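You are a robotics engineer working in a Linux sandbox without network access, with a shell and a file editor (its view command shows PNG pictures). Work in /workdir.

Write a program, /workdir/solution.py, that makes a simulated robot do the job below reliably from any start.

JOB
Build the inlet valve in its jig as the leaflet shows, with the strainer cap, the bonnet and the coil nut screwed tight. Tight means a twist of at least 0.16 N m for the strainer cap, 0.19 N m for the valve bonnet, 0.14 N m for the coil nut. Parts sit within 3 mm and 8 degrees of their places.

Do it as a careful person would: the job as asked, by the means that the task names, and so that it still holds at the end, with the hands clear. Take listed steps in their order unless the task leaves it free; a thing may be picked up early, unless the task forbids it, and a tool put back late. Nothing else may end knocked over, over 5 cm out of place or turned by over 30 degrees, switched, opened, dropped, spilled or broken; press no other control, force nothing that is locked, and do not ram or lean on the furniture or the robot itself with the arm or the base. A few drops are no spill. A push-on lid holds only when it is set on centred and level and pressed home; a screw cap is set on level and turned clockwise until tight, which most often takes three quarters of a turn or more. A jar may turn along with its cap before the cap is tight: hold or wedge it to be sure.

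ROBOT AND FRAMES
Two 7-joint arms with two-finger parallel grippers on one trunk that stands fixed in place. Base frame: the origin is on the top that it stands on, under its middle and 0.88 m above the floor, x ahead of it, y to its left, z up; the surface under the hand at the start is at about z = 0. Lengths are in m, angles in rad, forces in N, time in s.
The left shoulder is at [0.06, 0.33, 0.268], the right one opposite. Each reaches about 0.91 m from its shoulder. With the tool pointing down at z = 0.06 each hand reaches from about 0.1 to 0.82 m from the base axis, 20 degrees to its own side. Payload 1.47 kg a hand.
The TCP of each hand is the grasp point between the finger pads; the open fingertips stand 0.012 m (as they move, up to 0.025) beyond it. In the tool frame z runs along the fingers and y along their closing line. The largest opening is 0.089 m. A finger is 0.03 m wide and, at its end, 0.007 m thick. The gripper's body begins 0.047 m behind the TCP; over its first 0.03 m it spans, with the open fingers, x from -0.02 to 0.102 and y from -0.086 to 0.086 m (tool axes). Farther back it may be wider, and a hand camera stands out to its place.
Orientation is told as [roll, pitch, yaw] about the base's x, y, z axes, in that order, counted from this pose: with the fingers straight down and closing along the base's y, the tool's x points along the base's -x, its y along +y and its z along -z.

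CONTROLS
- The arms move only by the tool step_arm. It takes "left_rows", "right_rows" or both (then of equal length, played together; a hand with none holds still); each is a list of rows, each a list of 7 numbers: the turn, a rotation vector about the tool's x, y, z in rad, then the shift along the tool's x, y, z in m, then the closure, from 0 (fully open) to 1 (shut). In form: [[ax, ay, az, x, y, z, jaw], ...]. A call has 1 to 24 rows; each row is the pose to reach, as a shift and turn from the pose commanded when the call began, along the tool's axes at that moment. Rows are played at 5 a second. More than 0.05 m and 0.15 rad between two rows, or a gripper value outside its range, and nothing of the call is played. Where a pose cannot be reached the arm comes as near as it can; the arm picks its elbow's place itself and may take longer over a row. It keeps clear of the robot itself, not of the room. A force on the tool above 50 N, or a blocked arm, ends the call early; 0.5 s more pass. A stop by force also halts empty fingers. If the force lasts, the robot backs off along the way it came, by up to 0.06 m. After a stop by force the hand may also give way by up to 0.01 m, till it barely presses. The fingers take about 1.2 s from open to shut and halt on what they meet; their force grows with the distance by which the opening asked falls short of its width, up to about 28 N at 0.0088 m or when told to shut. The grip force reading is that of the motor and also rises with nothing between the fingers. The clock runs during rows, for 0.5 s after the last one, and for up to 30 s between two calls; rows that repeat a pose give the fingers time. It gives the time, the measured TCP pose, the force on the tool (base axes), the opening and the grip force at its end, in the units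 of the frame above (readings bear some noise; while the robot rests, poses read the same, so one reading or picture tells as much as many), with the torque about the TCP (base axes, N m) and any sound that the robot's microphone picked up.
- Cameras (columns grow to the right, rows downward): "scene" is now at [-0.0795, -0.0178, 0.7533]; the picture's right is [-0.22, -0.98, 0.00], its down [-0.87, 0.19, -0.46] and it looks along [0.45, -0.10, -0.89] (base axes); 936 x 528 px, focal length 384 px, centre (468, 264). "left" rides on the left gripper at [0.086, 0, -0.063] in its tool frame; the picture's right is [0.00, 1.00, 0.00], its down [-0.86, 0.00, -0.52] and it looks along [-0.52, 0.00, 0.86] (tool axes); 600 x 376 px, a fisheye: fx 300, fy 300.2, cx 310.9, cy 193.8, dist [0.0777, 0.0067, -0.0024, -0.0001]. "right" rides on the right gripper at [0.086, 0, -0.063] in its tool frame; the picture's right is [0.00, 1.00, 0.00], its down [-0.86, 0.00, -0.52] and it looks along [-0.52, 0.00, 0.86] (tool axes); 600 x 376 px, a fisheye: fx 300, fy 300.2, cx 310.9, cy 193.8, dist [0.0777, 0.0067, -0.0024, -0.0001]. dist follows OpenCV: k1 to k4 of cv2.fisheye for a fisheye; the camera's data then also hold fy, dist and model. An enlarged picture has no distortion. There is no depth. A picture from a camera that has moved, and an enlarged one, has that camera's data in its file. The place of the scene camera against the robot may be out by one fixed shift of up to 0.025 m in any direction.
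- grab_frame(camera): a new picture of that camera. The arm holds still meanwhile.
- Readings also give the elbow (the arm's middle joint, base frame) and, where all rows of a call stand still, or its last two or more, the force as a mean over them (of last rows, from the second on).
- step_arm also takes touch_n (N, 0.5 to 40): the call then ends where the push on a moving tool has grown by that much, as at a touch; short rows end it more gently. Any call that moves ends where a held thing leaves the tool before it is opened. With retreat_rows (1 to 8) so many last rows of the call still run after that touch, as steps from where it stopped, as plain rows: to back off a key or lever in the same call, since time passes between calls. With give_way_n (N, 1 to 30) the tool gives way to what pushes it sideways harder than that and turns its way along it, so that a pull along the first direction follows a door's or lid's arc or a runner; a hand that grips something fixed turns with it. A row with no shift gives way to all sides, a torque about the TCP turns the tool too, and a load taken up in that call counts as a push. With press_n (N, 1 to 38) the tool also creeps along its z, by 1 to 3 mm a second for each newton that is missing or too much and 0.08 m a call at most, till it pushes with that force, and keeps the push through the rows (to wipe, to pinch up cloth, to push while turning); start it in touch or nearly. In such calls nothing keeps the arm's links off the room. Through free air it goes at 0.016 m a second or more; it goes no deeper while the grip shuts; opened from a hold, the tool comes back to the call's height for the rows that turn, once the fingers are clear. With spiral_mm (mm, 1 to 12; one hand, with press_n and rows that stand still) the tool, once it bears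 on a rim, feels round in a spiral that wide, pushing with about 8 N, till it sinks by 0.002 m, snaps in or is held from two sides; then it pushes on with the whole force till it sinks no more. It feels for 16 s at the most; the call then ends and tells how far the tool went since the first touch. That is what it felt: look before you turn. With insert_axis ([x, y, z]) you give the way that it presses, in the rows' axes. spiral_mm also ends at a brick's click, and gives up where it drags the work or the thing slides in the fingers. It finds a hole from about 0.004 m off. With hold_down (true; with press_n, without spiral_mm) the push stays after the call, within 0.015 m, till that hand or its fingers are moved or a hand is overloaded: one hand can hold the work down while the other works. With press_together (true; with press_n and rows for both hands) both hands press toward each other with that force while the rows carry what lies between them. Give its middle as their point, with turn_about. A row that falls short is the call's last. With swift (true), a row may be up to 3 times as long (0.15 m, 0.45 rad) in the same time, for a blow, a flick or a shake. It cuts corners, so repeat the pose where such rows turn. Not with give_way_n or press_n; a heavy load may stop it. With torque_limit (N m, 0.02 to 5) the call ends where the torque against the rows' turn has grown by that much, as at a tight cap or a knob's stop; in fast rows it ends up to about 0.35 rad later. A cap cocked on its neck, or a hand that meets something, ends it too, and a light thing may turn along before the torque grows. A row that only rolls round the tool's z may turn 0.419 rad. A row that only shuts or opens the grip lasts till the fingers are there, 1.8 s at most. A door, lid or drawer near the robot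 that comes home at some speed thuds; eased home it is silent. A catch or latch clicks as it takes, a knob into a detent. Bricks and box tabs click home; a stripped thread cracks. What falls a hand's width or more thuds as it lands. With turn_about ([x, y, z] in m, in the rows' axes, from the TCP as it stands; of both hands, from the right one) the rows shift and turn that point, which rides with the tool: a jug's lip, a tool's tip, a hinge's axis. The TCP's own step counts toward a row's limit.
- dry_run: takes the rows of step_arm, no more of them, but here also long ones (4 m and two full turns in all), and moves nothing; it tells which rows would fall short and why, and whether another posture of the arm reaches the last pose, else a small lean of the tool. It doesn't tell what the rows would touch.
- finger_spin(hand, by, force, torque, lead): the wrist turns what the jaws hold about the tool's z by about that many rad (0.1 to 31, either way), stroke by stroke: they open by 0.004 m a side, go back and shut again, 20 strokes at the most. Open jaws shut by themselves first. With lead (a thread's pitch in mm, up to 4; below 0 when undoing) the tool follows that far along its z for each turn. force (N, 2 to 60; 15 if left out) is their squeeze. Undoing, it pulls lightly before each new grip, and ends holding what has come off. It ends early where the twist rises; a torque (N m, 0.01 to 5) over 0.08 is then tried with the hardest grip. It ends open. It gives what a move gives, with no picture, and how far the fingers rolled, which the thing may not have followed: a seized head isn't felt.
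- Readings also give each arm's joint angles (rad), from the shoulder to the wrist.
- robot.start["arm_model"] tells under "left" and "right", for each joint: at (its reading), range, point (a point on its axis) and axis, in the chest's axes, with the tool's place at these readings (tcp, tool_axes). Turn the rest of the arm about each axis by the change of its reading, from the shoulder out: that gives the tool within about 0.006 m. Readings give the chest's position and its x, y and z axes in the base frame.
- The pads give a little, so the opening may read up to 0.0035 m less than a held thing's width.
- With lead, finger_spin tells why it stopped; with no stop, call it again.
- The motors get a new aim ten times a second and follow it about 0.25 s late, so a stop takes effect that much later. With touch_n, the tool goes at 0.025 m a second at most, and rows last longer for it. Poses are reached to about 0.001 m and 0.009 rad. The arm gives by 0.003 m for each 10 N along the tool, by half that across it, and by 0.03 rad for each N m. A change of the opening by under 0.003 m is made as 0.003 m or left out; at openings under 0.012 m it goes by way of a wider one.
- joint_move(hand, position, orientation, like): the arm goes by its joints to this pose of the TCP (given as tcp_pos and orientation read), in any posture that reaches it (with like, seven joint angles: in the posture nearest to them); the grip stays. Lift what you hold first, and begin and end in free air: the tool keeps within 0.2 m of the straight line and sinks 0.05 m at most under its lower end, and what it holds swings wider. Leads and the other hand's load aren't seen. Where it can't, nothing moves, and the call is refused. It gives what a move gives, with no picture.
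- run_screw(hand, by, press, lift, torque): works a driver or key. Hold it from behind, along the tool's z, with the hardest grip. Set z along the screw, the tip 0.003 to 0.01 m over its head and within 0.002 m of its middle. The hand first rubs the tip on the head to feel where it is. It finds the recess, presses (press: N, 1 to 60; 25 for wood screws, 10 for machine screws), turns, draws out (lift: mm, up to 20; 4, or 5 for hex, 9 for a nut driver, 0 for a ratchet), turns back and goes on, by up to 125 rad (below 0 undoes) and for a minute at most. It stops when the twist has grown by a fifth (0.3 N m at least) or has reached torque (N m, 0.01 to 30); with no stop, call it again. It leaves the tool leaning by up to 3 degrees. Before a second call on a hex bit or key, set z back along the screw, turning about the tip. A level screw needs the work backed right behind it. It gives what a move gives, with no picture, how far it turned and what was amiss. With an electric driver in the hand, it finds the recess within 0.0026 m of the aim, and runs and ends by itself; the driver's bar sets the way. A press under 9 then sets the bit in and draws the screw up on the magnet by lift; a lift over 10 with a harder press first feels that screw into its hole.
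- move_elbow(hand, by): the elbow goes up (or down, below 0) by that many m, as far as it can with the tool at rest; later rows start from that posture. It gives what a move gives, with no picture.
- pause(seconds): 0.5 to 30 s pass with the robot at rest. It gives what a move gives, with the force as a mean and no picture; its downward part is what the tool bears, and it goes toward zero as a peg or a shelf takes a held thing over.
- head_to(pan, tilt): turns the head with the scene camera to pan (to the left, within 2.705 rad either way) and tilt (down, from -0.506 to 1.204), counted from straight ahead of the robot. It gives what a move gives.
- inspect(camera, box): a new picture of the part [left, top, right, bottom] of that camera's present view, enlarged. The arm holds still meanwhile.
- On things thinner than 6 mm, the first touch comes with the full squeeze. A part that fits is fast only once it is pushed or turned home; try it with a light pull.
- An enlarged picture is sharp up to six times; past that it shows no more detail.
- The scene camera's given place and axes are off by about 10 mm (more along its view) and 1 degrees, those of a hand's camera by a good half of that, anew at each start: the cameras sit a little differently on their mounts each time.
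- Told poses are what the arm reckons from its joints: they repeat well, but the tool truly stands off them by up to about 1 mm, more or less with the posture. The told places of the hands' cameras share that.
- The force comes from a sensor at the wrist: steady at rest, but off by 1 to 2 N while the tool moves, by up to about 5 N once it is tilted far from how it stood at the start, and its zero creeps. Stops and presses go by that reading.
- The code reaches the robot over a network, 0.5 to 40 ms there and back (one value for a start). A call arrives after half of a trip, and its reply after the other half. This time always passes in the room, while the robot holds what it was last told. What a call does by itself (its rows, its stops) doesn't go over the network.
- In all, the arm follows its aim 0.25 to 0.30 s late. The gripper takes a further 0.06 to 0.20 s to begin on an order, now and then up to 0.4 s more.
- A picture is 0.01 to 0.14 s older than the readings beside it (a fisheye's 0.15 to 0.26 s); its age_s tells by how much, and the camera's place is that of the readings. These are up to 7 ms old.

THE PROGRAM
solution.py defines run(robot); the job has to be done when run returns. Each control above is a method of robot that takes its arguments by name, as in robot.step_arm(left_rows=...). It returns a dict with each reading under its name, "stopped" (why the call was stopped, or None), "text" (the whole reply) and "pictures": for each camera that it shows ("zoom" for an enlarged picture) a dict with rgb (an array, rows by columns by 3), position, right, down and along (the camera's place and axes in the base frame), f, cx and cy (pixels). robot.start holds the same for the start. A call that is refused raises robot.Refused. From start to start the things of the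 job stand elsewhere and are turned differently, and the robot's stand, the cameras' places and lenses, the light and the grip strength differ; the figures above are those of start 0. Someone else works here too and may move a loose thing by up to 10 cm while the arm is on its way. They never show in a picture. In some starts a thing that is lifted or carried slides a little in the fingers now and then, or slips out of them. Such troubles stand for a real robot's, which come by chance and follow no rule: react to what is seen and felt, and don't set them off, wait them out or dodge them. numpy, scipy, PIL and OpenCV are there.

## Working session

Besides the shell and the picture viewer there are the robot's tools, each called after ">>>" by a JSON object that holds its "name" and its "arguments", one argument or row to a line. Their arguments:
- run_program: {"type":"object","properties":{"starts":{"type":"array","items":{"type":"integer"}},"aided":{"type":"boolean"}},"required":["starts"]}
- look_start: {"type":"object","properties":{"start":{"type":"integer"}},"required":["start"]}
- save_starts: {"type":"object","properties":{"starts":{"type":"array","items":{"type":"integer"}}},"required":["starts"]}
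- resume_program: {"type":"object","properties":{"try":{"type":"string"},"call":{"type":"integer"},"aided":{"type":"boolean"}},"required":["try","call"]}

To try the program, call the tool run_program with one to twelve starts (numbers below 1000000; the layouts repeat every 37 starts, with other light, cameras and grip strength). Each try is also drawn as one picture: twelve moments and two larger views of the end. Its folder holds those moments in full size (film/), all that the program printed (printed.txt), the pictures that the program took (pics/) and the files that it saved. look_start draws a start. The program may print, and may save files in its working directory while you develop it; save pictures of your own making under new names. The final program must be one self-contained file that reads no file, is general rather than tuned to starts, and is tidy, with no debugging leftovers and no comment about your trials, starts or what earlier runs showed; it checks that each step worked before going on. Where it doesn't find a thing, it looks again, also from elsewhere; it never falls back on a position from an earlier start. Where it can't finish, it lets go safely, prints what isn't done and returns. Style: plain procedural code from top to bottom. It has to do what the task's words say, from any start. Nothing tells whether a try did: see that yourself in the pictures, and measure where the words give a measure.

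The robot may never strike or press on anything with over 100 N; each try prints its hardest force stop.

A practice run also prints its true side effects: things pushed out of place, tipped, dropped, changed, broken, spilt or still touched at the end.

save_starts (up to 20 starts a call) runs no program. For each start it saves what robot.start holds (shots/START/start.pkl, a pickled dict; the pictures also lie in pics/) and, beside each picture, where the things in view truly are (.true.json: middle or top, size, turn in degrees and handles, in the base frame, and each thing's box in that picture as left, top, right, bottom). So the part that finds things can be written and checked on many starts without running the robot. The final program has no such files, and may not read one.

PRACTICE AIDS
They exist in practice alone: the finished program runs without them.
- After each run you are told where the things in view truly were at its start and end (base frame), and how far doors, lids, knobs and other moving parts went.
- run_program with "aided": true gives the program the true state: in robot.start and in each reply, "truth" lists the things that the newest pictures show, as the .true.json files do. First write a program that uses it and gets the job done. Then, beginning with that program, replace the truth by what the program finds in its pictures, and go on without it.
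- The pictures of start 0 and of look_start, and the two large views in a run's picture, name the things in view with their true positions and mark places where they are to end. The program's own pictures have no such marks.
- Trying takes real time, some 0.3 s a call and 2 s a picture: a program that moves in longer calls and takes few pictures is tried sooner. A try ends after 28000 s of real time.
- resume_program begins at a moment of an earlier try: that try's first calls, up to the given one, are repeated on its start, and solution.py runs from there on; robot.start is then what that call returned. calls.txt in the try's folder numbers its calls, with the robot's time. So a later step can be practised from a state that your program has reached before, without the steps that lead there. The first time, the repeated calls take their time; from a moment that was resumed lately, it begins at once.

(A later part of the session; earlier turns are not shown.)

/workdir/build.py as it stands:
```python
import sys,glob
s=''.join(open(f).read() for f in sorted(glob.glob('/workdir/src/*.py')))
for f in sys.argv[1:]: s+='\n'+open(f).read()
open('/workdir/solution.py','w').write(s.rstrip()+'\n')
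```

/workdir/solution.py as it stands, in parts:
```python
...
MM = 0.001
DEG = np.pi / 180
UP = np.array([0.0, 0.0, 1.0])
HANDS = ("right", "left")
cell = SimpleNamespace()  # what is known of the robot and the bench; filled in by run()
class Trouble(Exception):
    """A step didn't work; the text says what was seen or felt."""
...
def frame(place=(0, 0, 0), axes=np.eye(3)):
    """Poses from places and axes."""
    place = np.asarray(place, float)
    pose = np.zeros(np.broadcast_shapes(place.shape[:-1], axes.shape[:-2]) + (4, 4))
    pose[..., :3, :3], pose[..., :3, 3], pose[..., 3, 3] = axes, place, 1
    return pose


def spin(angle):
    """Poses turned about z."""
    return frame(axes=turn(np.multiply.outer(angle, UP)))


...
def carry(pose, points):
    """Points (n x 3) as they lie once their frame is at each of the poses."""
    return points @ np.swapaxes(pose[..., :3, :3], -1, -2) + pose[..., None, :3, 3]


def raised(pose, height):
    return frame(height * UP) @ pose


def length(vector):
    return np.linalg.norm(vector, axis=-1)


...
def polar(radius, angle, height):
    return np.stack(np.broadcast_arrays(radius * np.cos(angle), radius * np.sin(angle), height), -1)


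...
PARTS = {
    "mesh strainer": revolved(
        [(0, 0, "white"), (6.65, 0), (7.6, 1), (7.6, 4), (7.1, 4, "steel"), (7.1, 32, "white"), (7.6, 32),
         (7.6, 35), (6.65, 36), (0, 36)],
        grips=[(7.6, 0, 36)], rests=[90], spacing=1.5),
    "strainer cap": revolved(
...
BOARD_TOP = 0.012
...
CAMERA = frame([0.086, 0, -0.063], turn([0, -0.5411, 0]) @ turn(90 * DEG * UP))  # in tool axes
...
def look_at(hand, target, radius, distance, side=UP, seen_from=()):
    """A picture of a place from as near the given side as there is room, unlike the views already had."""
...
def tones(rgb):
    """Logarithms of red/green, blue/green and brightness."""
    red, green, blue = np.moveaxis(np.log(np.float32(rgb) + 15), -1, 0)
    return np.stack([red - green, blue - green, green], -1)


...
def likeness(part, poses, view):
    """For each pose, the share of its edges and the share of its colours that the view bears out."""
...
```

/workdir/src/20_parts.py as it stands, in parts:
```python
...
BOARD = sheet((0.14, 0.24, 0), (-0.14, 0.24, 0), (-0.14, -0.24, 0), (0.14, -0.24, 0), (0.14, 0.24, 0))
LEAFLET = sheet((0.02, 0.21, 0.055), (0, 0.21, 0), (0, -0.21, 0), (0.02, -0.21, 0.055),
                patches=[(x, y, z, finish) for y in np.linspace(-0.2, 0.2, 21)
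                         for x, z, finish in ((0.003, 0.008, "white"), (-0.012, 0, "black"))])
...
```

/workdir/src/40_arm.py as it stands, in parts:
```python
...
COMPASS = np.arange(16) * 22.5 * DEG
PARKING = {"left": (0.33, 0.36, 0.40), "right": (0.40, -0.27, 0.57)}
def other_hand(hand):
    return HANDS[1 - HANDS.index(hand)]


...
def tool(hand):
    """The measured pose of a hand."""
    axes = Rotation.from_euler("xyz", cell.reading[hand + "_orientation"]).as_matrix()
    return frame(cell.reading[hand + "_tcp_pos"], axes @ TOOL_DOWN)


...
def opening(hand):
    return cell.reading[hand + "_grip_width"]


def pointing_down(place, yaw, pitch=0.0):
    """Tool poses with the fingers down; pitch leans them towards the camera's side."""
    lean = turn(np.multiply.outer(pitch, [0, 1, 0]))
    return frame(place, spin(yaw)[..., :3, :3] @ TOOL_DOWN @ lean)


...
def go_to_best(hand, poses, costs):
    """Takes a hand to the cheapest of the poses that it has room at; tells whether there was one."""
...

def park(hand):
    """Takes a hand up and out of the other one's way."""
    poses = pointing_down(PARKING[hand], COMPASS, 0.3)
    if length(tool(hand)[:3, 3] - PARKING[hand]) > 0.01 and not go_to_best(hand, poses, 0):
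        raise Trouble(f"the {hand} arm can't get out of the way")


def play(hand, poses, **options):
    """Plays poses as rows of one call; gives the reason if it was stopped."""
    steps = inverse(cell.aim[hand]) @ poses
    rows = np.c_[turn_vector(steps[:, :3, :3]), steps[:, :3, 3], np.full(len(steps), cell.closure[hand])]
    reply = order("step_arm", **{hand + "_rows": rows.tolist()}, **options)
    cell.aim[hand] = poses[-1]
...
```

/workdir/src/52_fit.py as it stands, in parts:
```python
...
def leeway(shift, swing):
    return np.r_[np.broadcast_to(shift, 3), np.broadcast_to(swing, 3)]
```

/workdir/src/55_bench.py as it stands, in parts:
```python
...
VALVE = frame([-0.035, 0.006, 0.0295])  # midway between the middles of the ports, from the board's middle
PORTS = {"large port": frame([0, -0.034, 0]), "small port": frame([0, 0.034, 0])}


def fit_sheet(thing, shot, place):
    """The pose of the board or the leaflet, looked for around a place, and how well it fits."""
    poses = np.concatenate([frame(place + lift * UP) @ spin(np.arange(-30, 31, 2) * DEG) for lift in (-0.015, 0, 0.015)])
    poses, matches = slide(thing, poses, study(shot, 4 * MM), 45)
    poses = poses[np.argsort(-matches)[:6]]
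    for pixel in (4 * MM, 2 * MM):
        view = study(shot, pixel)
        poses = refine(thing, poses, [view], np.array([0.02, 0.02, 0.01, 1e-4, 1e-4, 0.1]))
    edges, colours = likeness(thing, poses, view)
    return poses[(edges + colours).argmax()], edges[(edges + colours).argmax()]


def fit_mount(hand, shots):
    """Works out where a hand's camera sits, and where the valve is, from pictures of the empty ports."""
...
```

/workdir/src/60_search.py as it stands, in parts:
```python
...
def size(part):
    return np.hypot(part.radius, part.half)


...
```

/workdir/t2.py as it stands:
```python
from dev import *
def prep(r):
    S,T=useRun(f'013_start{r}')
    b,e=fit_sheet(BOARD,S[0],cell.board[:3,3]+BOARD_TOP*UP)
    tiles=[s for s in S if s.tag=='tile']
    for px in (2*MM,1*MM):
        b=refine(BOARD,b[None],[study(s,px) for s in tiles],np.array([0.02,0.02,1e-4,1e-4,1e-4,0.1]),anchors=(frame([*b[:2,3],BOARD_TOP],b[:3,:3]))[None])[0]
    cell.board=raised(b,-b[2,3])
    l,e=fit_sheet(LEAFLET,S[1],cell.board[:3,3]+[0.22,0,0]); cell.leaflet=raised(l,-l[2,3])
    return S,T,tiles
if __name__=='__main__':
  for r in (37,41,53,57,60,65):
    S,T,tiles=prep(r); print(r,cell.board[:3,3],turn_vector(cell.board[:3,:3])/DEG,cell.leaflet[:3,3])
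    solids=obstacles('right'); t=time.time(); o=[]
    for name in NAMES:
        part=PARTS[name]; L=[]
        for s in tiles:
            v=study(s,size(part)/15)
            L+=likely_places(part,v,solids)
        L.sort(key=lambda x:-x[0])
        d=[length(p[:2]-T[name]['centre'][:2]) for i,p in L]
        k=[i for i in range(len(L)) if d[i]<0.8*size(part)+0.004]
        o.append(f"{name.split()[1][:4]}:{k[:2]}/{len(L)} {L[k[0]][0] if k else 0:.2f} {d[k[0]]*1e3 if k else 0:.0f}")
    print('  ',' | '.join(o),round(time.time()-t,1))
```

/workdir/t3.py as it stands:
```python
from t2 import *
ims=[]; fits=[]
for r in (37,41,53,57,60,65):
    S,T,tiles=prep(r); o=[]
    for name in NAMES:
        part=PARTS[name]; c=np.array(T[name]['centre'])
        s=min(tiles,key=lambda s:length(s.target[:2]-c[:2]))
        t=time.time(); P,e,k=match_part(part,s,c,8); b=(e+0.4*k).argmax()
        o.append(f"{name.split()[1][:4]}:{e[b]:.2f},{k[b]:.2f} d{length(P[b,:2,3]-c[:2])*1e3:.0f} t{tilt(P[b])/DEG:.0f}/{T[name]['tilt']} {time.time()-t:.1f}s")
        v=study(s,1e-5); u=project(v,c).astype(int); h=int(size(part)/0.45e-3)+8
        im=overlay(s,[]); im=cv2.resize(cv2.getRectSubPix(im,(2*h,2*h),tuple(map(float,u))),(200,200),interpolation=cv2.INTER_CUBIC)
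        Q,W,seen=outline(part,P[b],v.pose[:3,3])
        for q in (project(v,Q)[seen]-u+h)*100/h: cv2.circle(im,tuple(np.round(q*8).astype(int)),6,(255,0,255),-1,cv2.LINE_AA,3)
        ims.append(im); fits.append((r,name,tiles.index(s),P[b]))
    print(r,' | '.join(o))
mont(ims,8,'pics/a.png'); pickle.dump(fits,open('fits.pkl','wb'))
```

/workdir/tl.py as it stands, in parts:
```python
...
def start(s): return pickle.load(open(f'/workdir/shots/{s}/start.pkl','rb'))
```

View /workdir/pics/a.png

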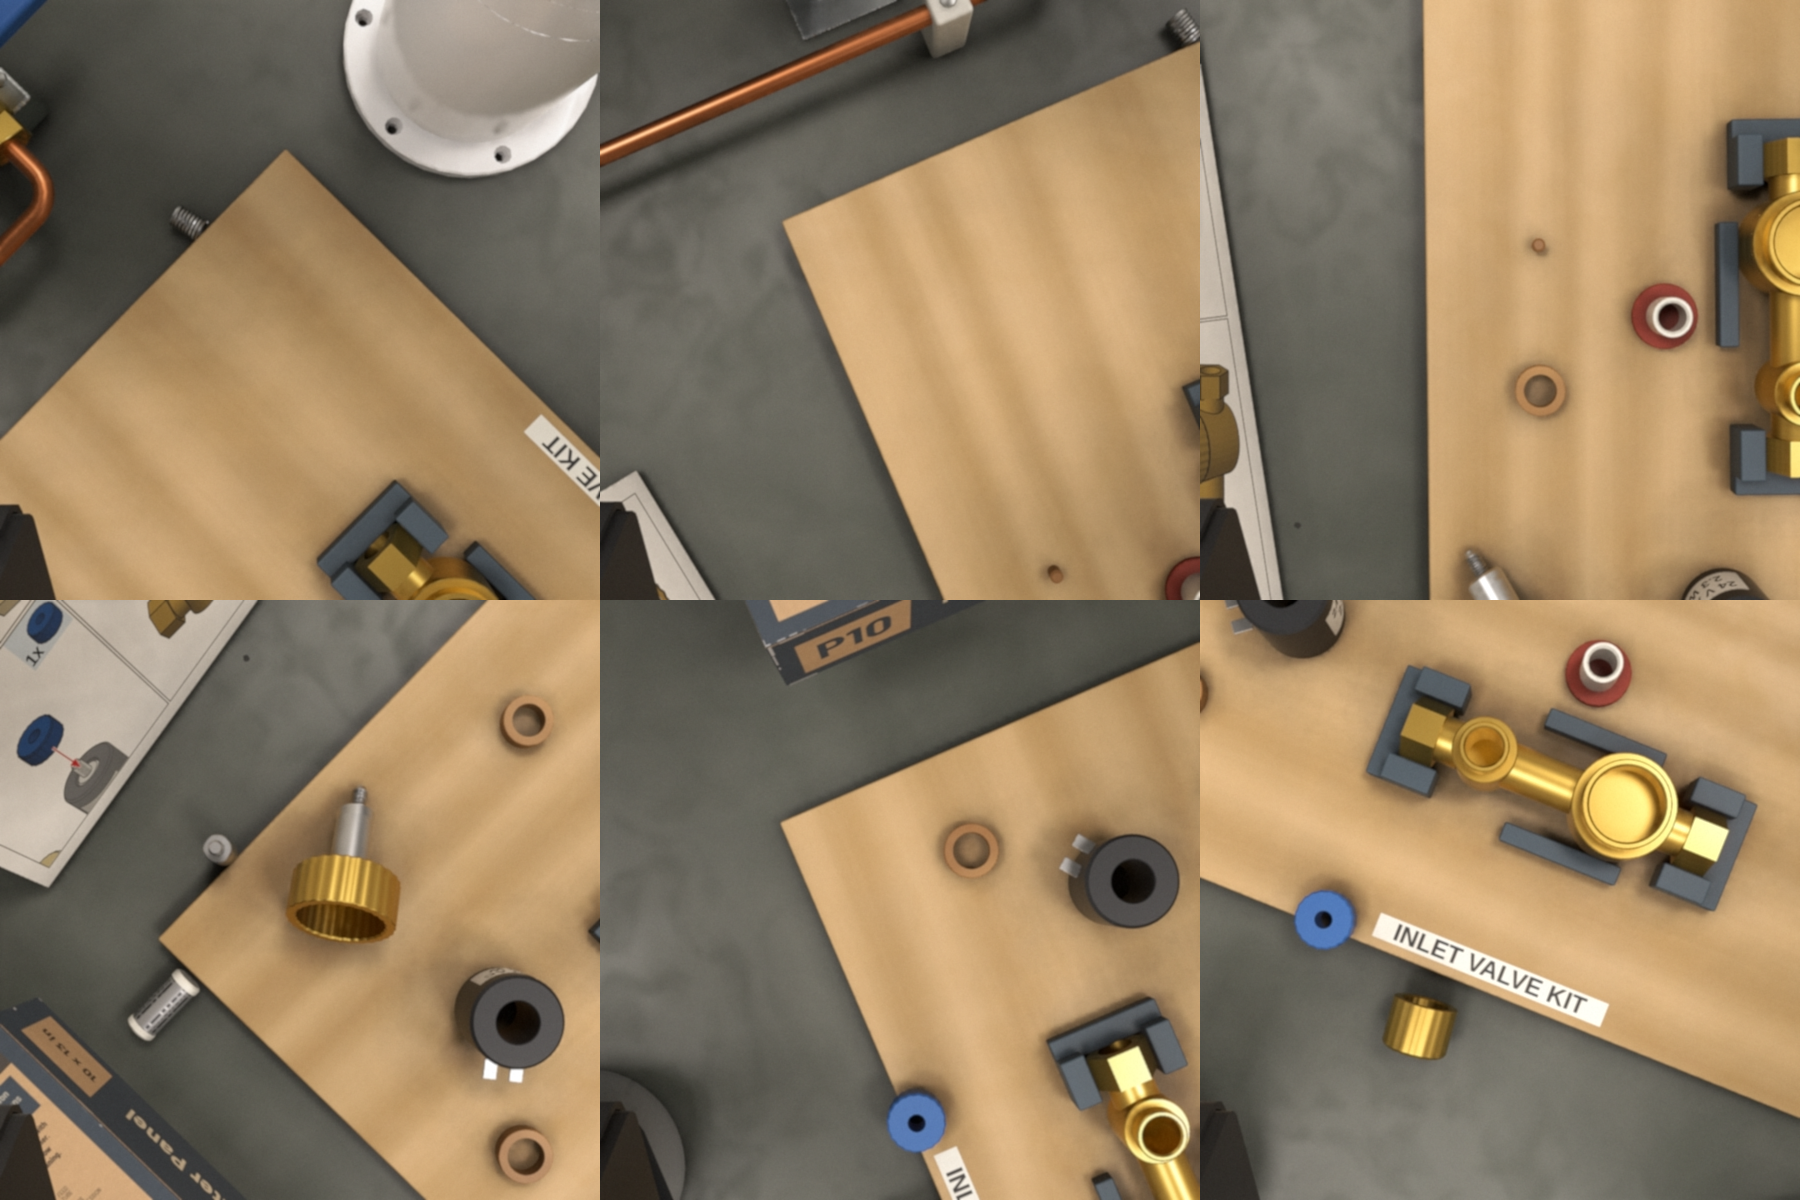

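```bash
cd /workdir; sed -i 's/tiles.index(s)/[id(x) for x in tiles].index(id(s))/' t3.py; python3 t3.py
```

```text
37 stra:0.68,0.98 d2 t172/0 0.3s | cap:0.79,0.97 d2 t3/0 0.1s | diap:0.69,0.86 d1 t1/0 0.1s | plun:0.38,0.96 d12 t98/90 0.1s | spri:0.39,0.93 d2 t6/0 0.2s | bonn:0.66,0.93 d2 t112/113 0.1s | coil:0.74,0.82 d5 t179/0 0.1s | nut:0.68,0.98 d2 t14/0 0.2s
41 stra:0.73,0.97 d0 t2/0 0.1s | cap:0.83,0.97 d1 t0/0 0.1s | diap:0.82,0.94 d0 t113/113 0.1s | plun:0.67,0.88 d1 t3/0 0.1s | spri:0.53,0.84 d3 t6/0 0.2s | bonn:0.72,0.96 d1 t113/113 0.1s | coil:0.71,0.80 d4 t179/0 0.1s | nut:0.74,0.95 d1 t12/0 0.2s
53 stra:0.70,0.96 d1 t6/0 0.1s | cap:0.72,0.97 d0 t0/0 0.1s | diap:0.73,0.81 d1 t1/0 0.2s | plun:0.60,0.88 d0 t4/0 0.1s | spri:0.76,1.00 d1 t16/0 0.2s | bonn:0.66,0.96 d1 t112/113 0.5s | coil:0.37,0.89 d12 t84/90 0.1s | nut:0.70,0.96 d0 t12/0 0.1s
57 stra:0.44,0.98 d3 t81/90 0.1s | cap:0.62,0.93 d2 t94/90 0.2s | diap:0.72,0.90 d1 t47/45 0.3s | plun:0.51,0.99 d18 t70/0 0.3s | spri:0.61,1.00 d2 t2/0 0.2s | bonn:0.67,0.97 d0 t112/113 0.4s | coil:0.73,0.86 d3 t1/0 0.1s | nut:0.63,0.92 d2 t9/0 0.2s
60 stra:0.68,0.98 d1 t90/90 0.2s | cap:0.68,0.92 d1 t89/90 0.1s | diap:0.71,0.80 d1 t1/0 0.1s | plun:0.65,1.00 d1 t7/0 0.3s | spri:0.36,0.96 d3 t106/90 0.2s | bonn:0.62,0.92 d2 t111/113 0.4s | coil:0.74,0.84 d3 t179/0 0.1s | nut:0.66,0.97 d1 t15/0 0.2s
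65 stra:0.72,0.97 d2 t9/0 0.2s | cap:0.85,0.98 d1 t5/0 0.1s | diap:0.73,0.86 d1 t32/31 0.2s | plun:0.35,0.99 d3 t81/90 0.3s | spri:0.55,0.97 d2 t4/0 0.2s | bonn:0.60,0.95 d1 t114/113 0.1s | coil:0.69,0.87 d3 t178/0 0.2s | nut:0.79,0.96 d1 t48/47 0.3s
```

View /workdir/pics/a.png

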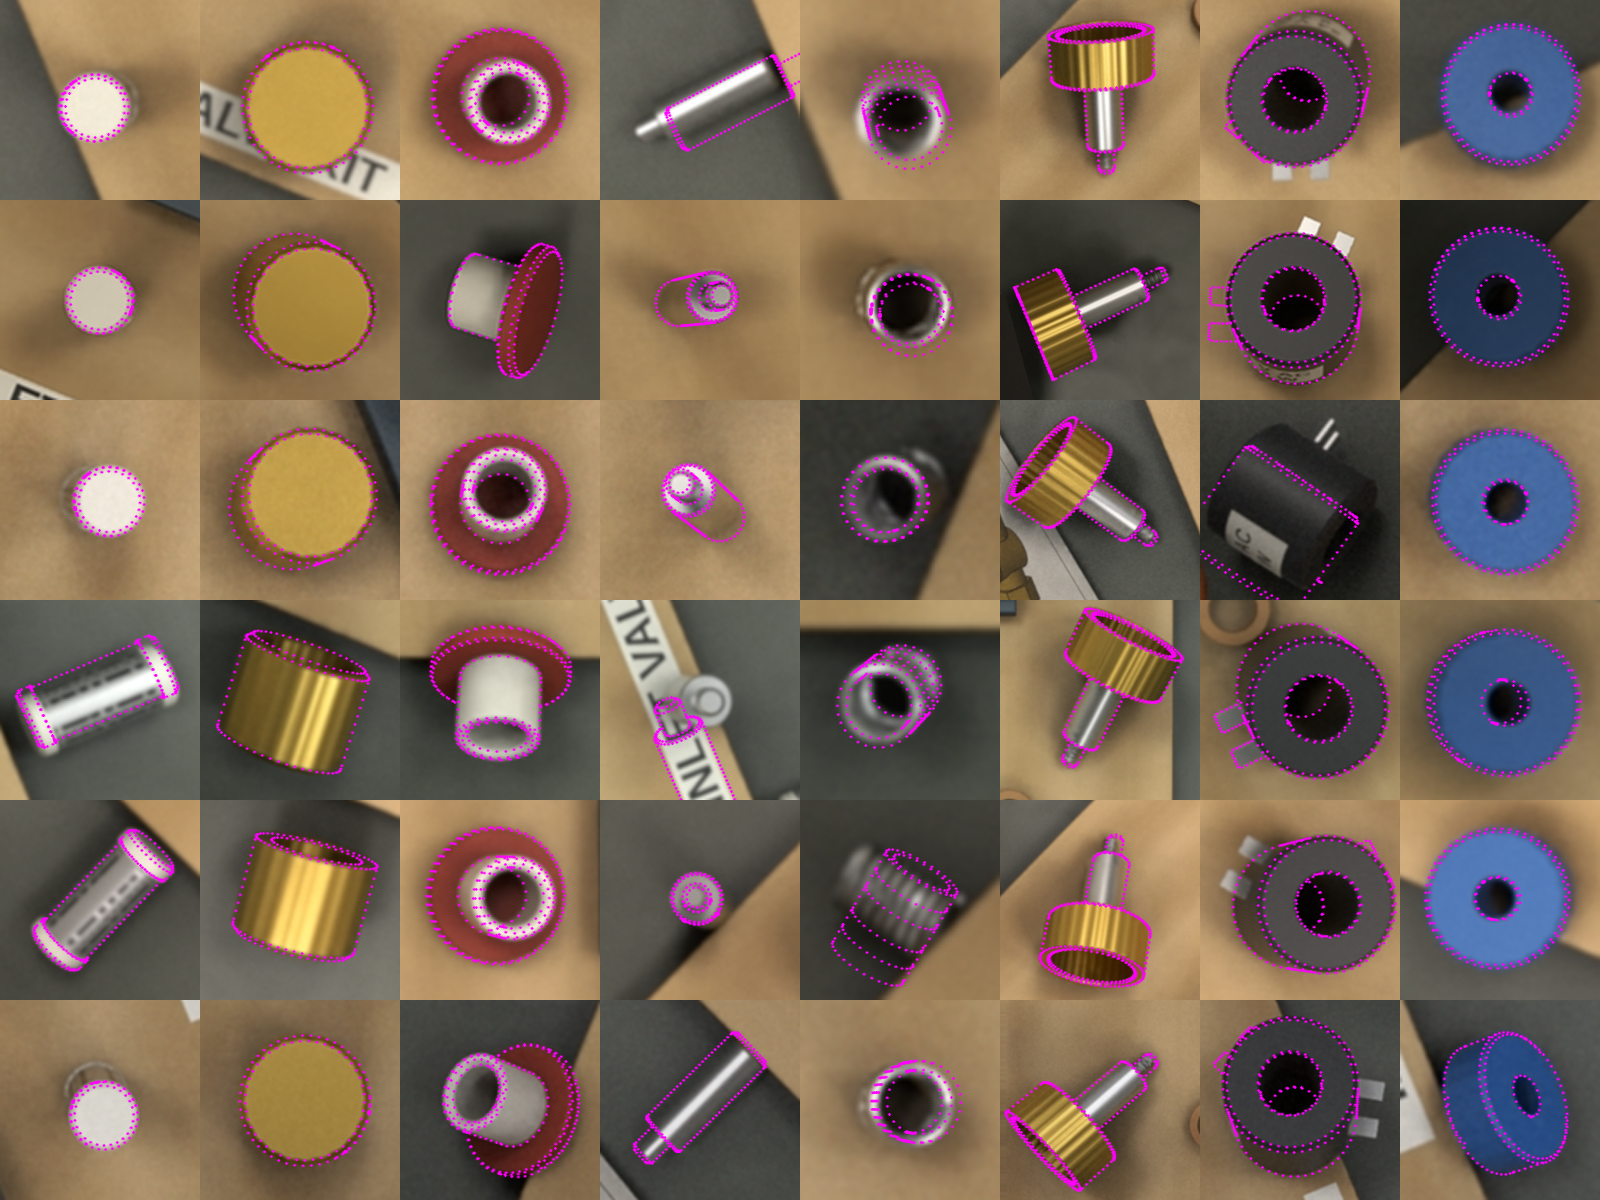

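```bash
cd /workdir; python3 - <<'E'
s=open('src/55_bench.py').read()
s=s.replace('''def fit_sheet(thing, shot, place):
    """The pose of the board or the leaflet, looked for around a place, and how well it fits."""
    poses = np.concatenate([frame(place + lift * UP) @ spin(np.arange(-30, 31, 2) * DEG) for lift in (-0.015, 0, 0.015)])
''','''def fit_sheet(thing, shot, place, slack):
    """The pose on the bench of the board or the leaflet, looked for around a place, and how well it fits."""
    poses = np.concatenate([frame(place + lift * UP) @ spin(np.arange(-30, 31, 2) * DEG) for lift in (-slack, 0, slack)])
''').replace('''np.array([0.02, 0.02, 0.01, 1e-4, 1e-4, 0.1]))
    edges, colours = likeness(thing, poses, view)
    return poses[(edges + colours).argmax()], edges[(edges + colours).argmax()]
''','''leeway([0.02, 0.02, 0.7 * slack], [1e-4, 1e-4, 0.1]))
    edges, colours = likeness(thing, poses, view)
    best = (edges + colours).argmax()
    return raised(poses[best], -poses[best, 2, 3]), edges[best]


def find_sheet(name, thing, place, distance, side):
    """Looks for the board or the leaflet, if need be from several places; gives its pose and the picture."""
    for aside in (0, -0.1, 0.1, -0.2, 0.2):
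        target = place + [0, aside, 0]
        shot = look_at("left", target, 0.75 * distance, distance, side)
        if shot:
            pose, fit = fit_sheet(thing, shot, target, 15 * MM)
            if fit > 0.6:
                return pose, shot
    raise Trouble(f"the {name} isn't in sight")
''')
s+='''

def calibrate(hand):
    """Measures a hand's camera against the valve, from all round."""
    take_turn(hand)
    target = carry(cell.board @ VALVE, PARTS["large port"].half * UP[None])[0]
    for swing in (0, 45, -30):
        shots = [look_at(hand, target, 0.075, distance, polar(np.sin(lean * DEG), (heading + swing) * DEG, np.cos(lean * DEG)))
                 for lean, heading, distance in CALIBRATION_VIEWS]
        shots = [shot for shot in shots if shot]
        if len(shots) > 4:
            cell.wood[hand] = np.median([tones(shot.rgb[::8, ::8]) for shot in shots], (0, 1, 2))
            if fit_mount(hand, shots) < 0.3 * MM:
                return
        cell.mount[hand] = CAMERA
    raise Trouble(f"the {hand} camera doesn't make out the valve's ports")


def find_bench():
    """Finds the board, the leaflet and the valve, and where the hand cameras sit."""
    cell.board, overview = find_sheet("kit board", BOARD, np.array([0.3, -0.1, BOARD_TOP]), 0.55, UP)
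    take_turn("left")
    cell.leaflet, behind = find_sheet("leaflet", LEAFLET, cell.board[:3, 3] + [0.21, 0, 0], 0.48, UP - [0.4, 0, 0])
    calibrate("left")
    cell.board = fit_sheet(BOARD, overview, cell.board[:3, 3] + BOARD_TOP * UP, 1 * MM)[0]
    cell.leaflet = fit_sheet(LEAFLET, behind, cell.leaflet[:3, 3], 1 * MM)[0]
    calibrate("right")
'''
s=s.replace('''PORTS = {''','''CALIBRATION_VIEWS = [(31, 180, 0.3), (31, 90, 0.17), (0, 0, 0.2), (31, 0, 0.18), (48, -45, 0.26), (31, -90, 0.17)]
PORTS = {''')
open('src/55_bench.py','w').write(s)
s=open('src/40_arm.py').read()
s=s.replace('''def park(hand):
    """Takes a hand up and out of the other one's way."""
    poses = pointing_down(PARKING[hand], COMPASS, 0.3)
    if length(tool(hand)[:3, 3] - PARKING[hand]) > 0.01 and not go_to_best(hand, poses, 0):
        raise Trouble(f"the {hand} arm can't get out of the way")
''','''def park(hand):
    """Takes a hand up and out of the other one's way."""
    poses = pointing_down(PARKING[hand], COMPASS, 0.3)
    if length(tool(hand)[:3, 3] - PARKING[hand]) > 0.01 and not go_to_best(hand, poses, 0):
        raise Trouble(f"the {hand} arm can't get out of the way")


def take_turn(hand):
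    """Makes this the hand that works; the other one waits aside."""
    park(other_hand(hand))
    cell.hand = hand
''')
open('src/40_arm.py','w').write(s)
E
cat > exp/lib.py <<'E'
import pickle, time
SHOTS=[]; TT={}; TAG=['']
_photo=photograph
def photograph(hand,target,radius):
    s=_photo(hand,target,radius)
    SHOTS.append(SimpleNamespace(**{**vars(s),'rgb':cv2.imencode('.png',s.rgb)[1],'tag':TAG[0],'target':np.array(target),'width':opening(hand)}))
    return s
_order=order
def order(control,**k):
    r=_order(control,**k)
    tr=r.get('truth') or []
    for t in (tr['things'] if isinstance(tr,dict) else tr): TT[t['name']]=t
    return r
def init(robot):
    cell.robot=robot; cell.reading=robot.start; cell.held=None; cell.poses={}; cell.board=cell.leaflet=None
    cell.aim={h:tool(h) for h in HANDS}; cell.closure={h:0. for h in HANDS}; cell.mount={h:CAMERA for h in HANDS}
    cell.wood={h:np.array([0.16,-0.32,4.9]) for h in HANDS}; cell.hand='left'
    tr=robot.start.get('truth') or []
    for t in (tr['things'] if isinstance(tr,dict) else tr): TT[t['name']]=t
def save():
    pickle.dump(SHOTS,open('shots.pkl','wb')); pickle.dump(TT,open('truth.pkl','wb'))
    pickle.dump((cell.board,cell.leaflet,cell.mount,cell.wood,cell.poses),open('cal.pkl','wb'))
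E
cat > exp/p3.py <<'E'
def run(robot):
    init(robot); t0=time.time()
    try:
        TAG[0]='bench'; find_bench()
        TAG[0]='tile'
        for x,y in [(-.095,-.175),(.095,-.175),(.095,0),(.095,.175),(-.095,.175),(-.095,0)]:
            look_at('right',carry(cell.board,np.array([[x,y,0.012]]))[0],0.135,0.36)
        names=list(PARTS)[:8]
        def hand_for(n):
            c=np.array(TT[n]['centre']); return 'right' if length(c[:2]-[0.06,-0.33])>0.25 else 'left'
        for n in sorted(names,key=hand_for,reverse=True):
            h=hand_for(n); take_turn(h); c=np.array(TT[n]['centre']); TAG[0]=n; eyes=[]
            for k in range(3):
                cam=(tool(h)@cell.mount[h])[:3,3]-c
                s=look_at(h,c,1.5*size(PARTS[n])+0.015,0.17,polar(0.5,np.arctan2(cam[1],cam[0]),0.86),eyes)
                if s: eyes.append((s.tool@cell.mount[h])[:3,3])
                else: print('no view',n,k)
    finally:
        save(); print(round(time.time()-t0),cell.reading['t'])
E
python3 build.py exp/lib.py exp/p3.py; python3 -c "import ast;ast.parse(open('solution.py').read())"
```

```text
(no output)
```

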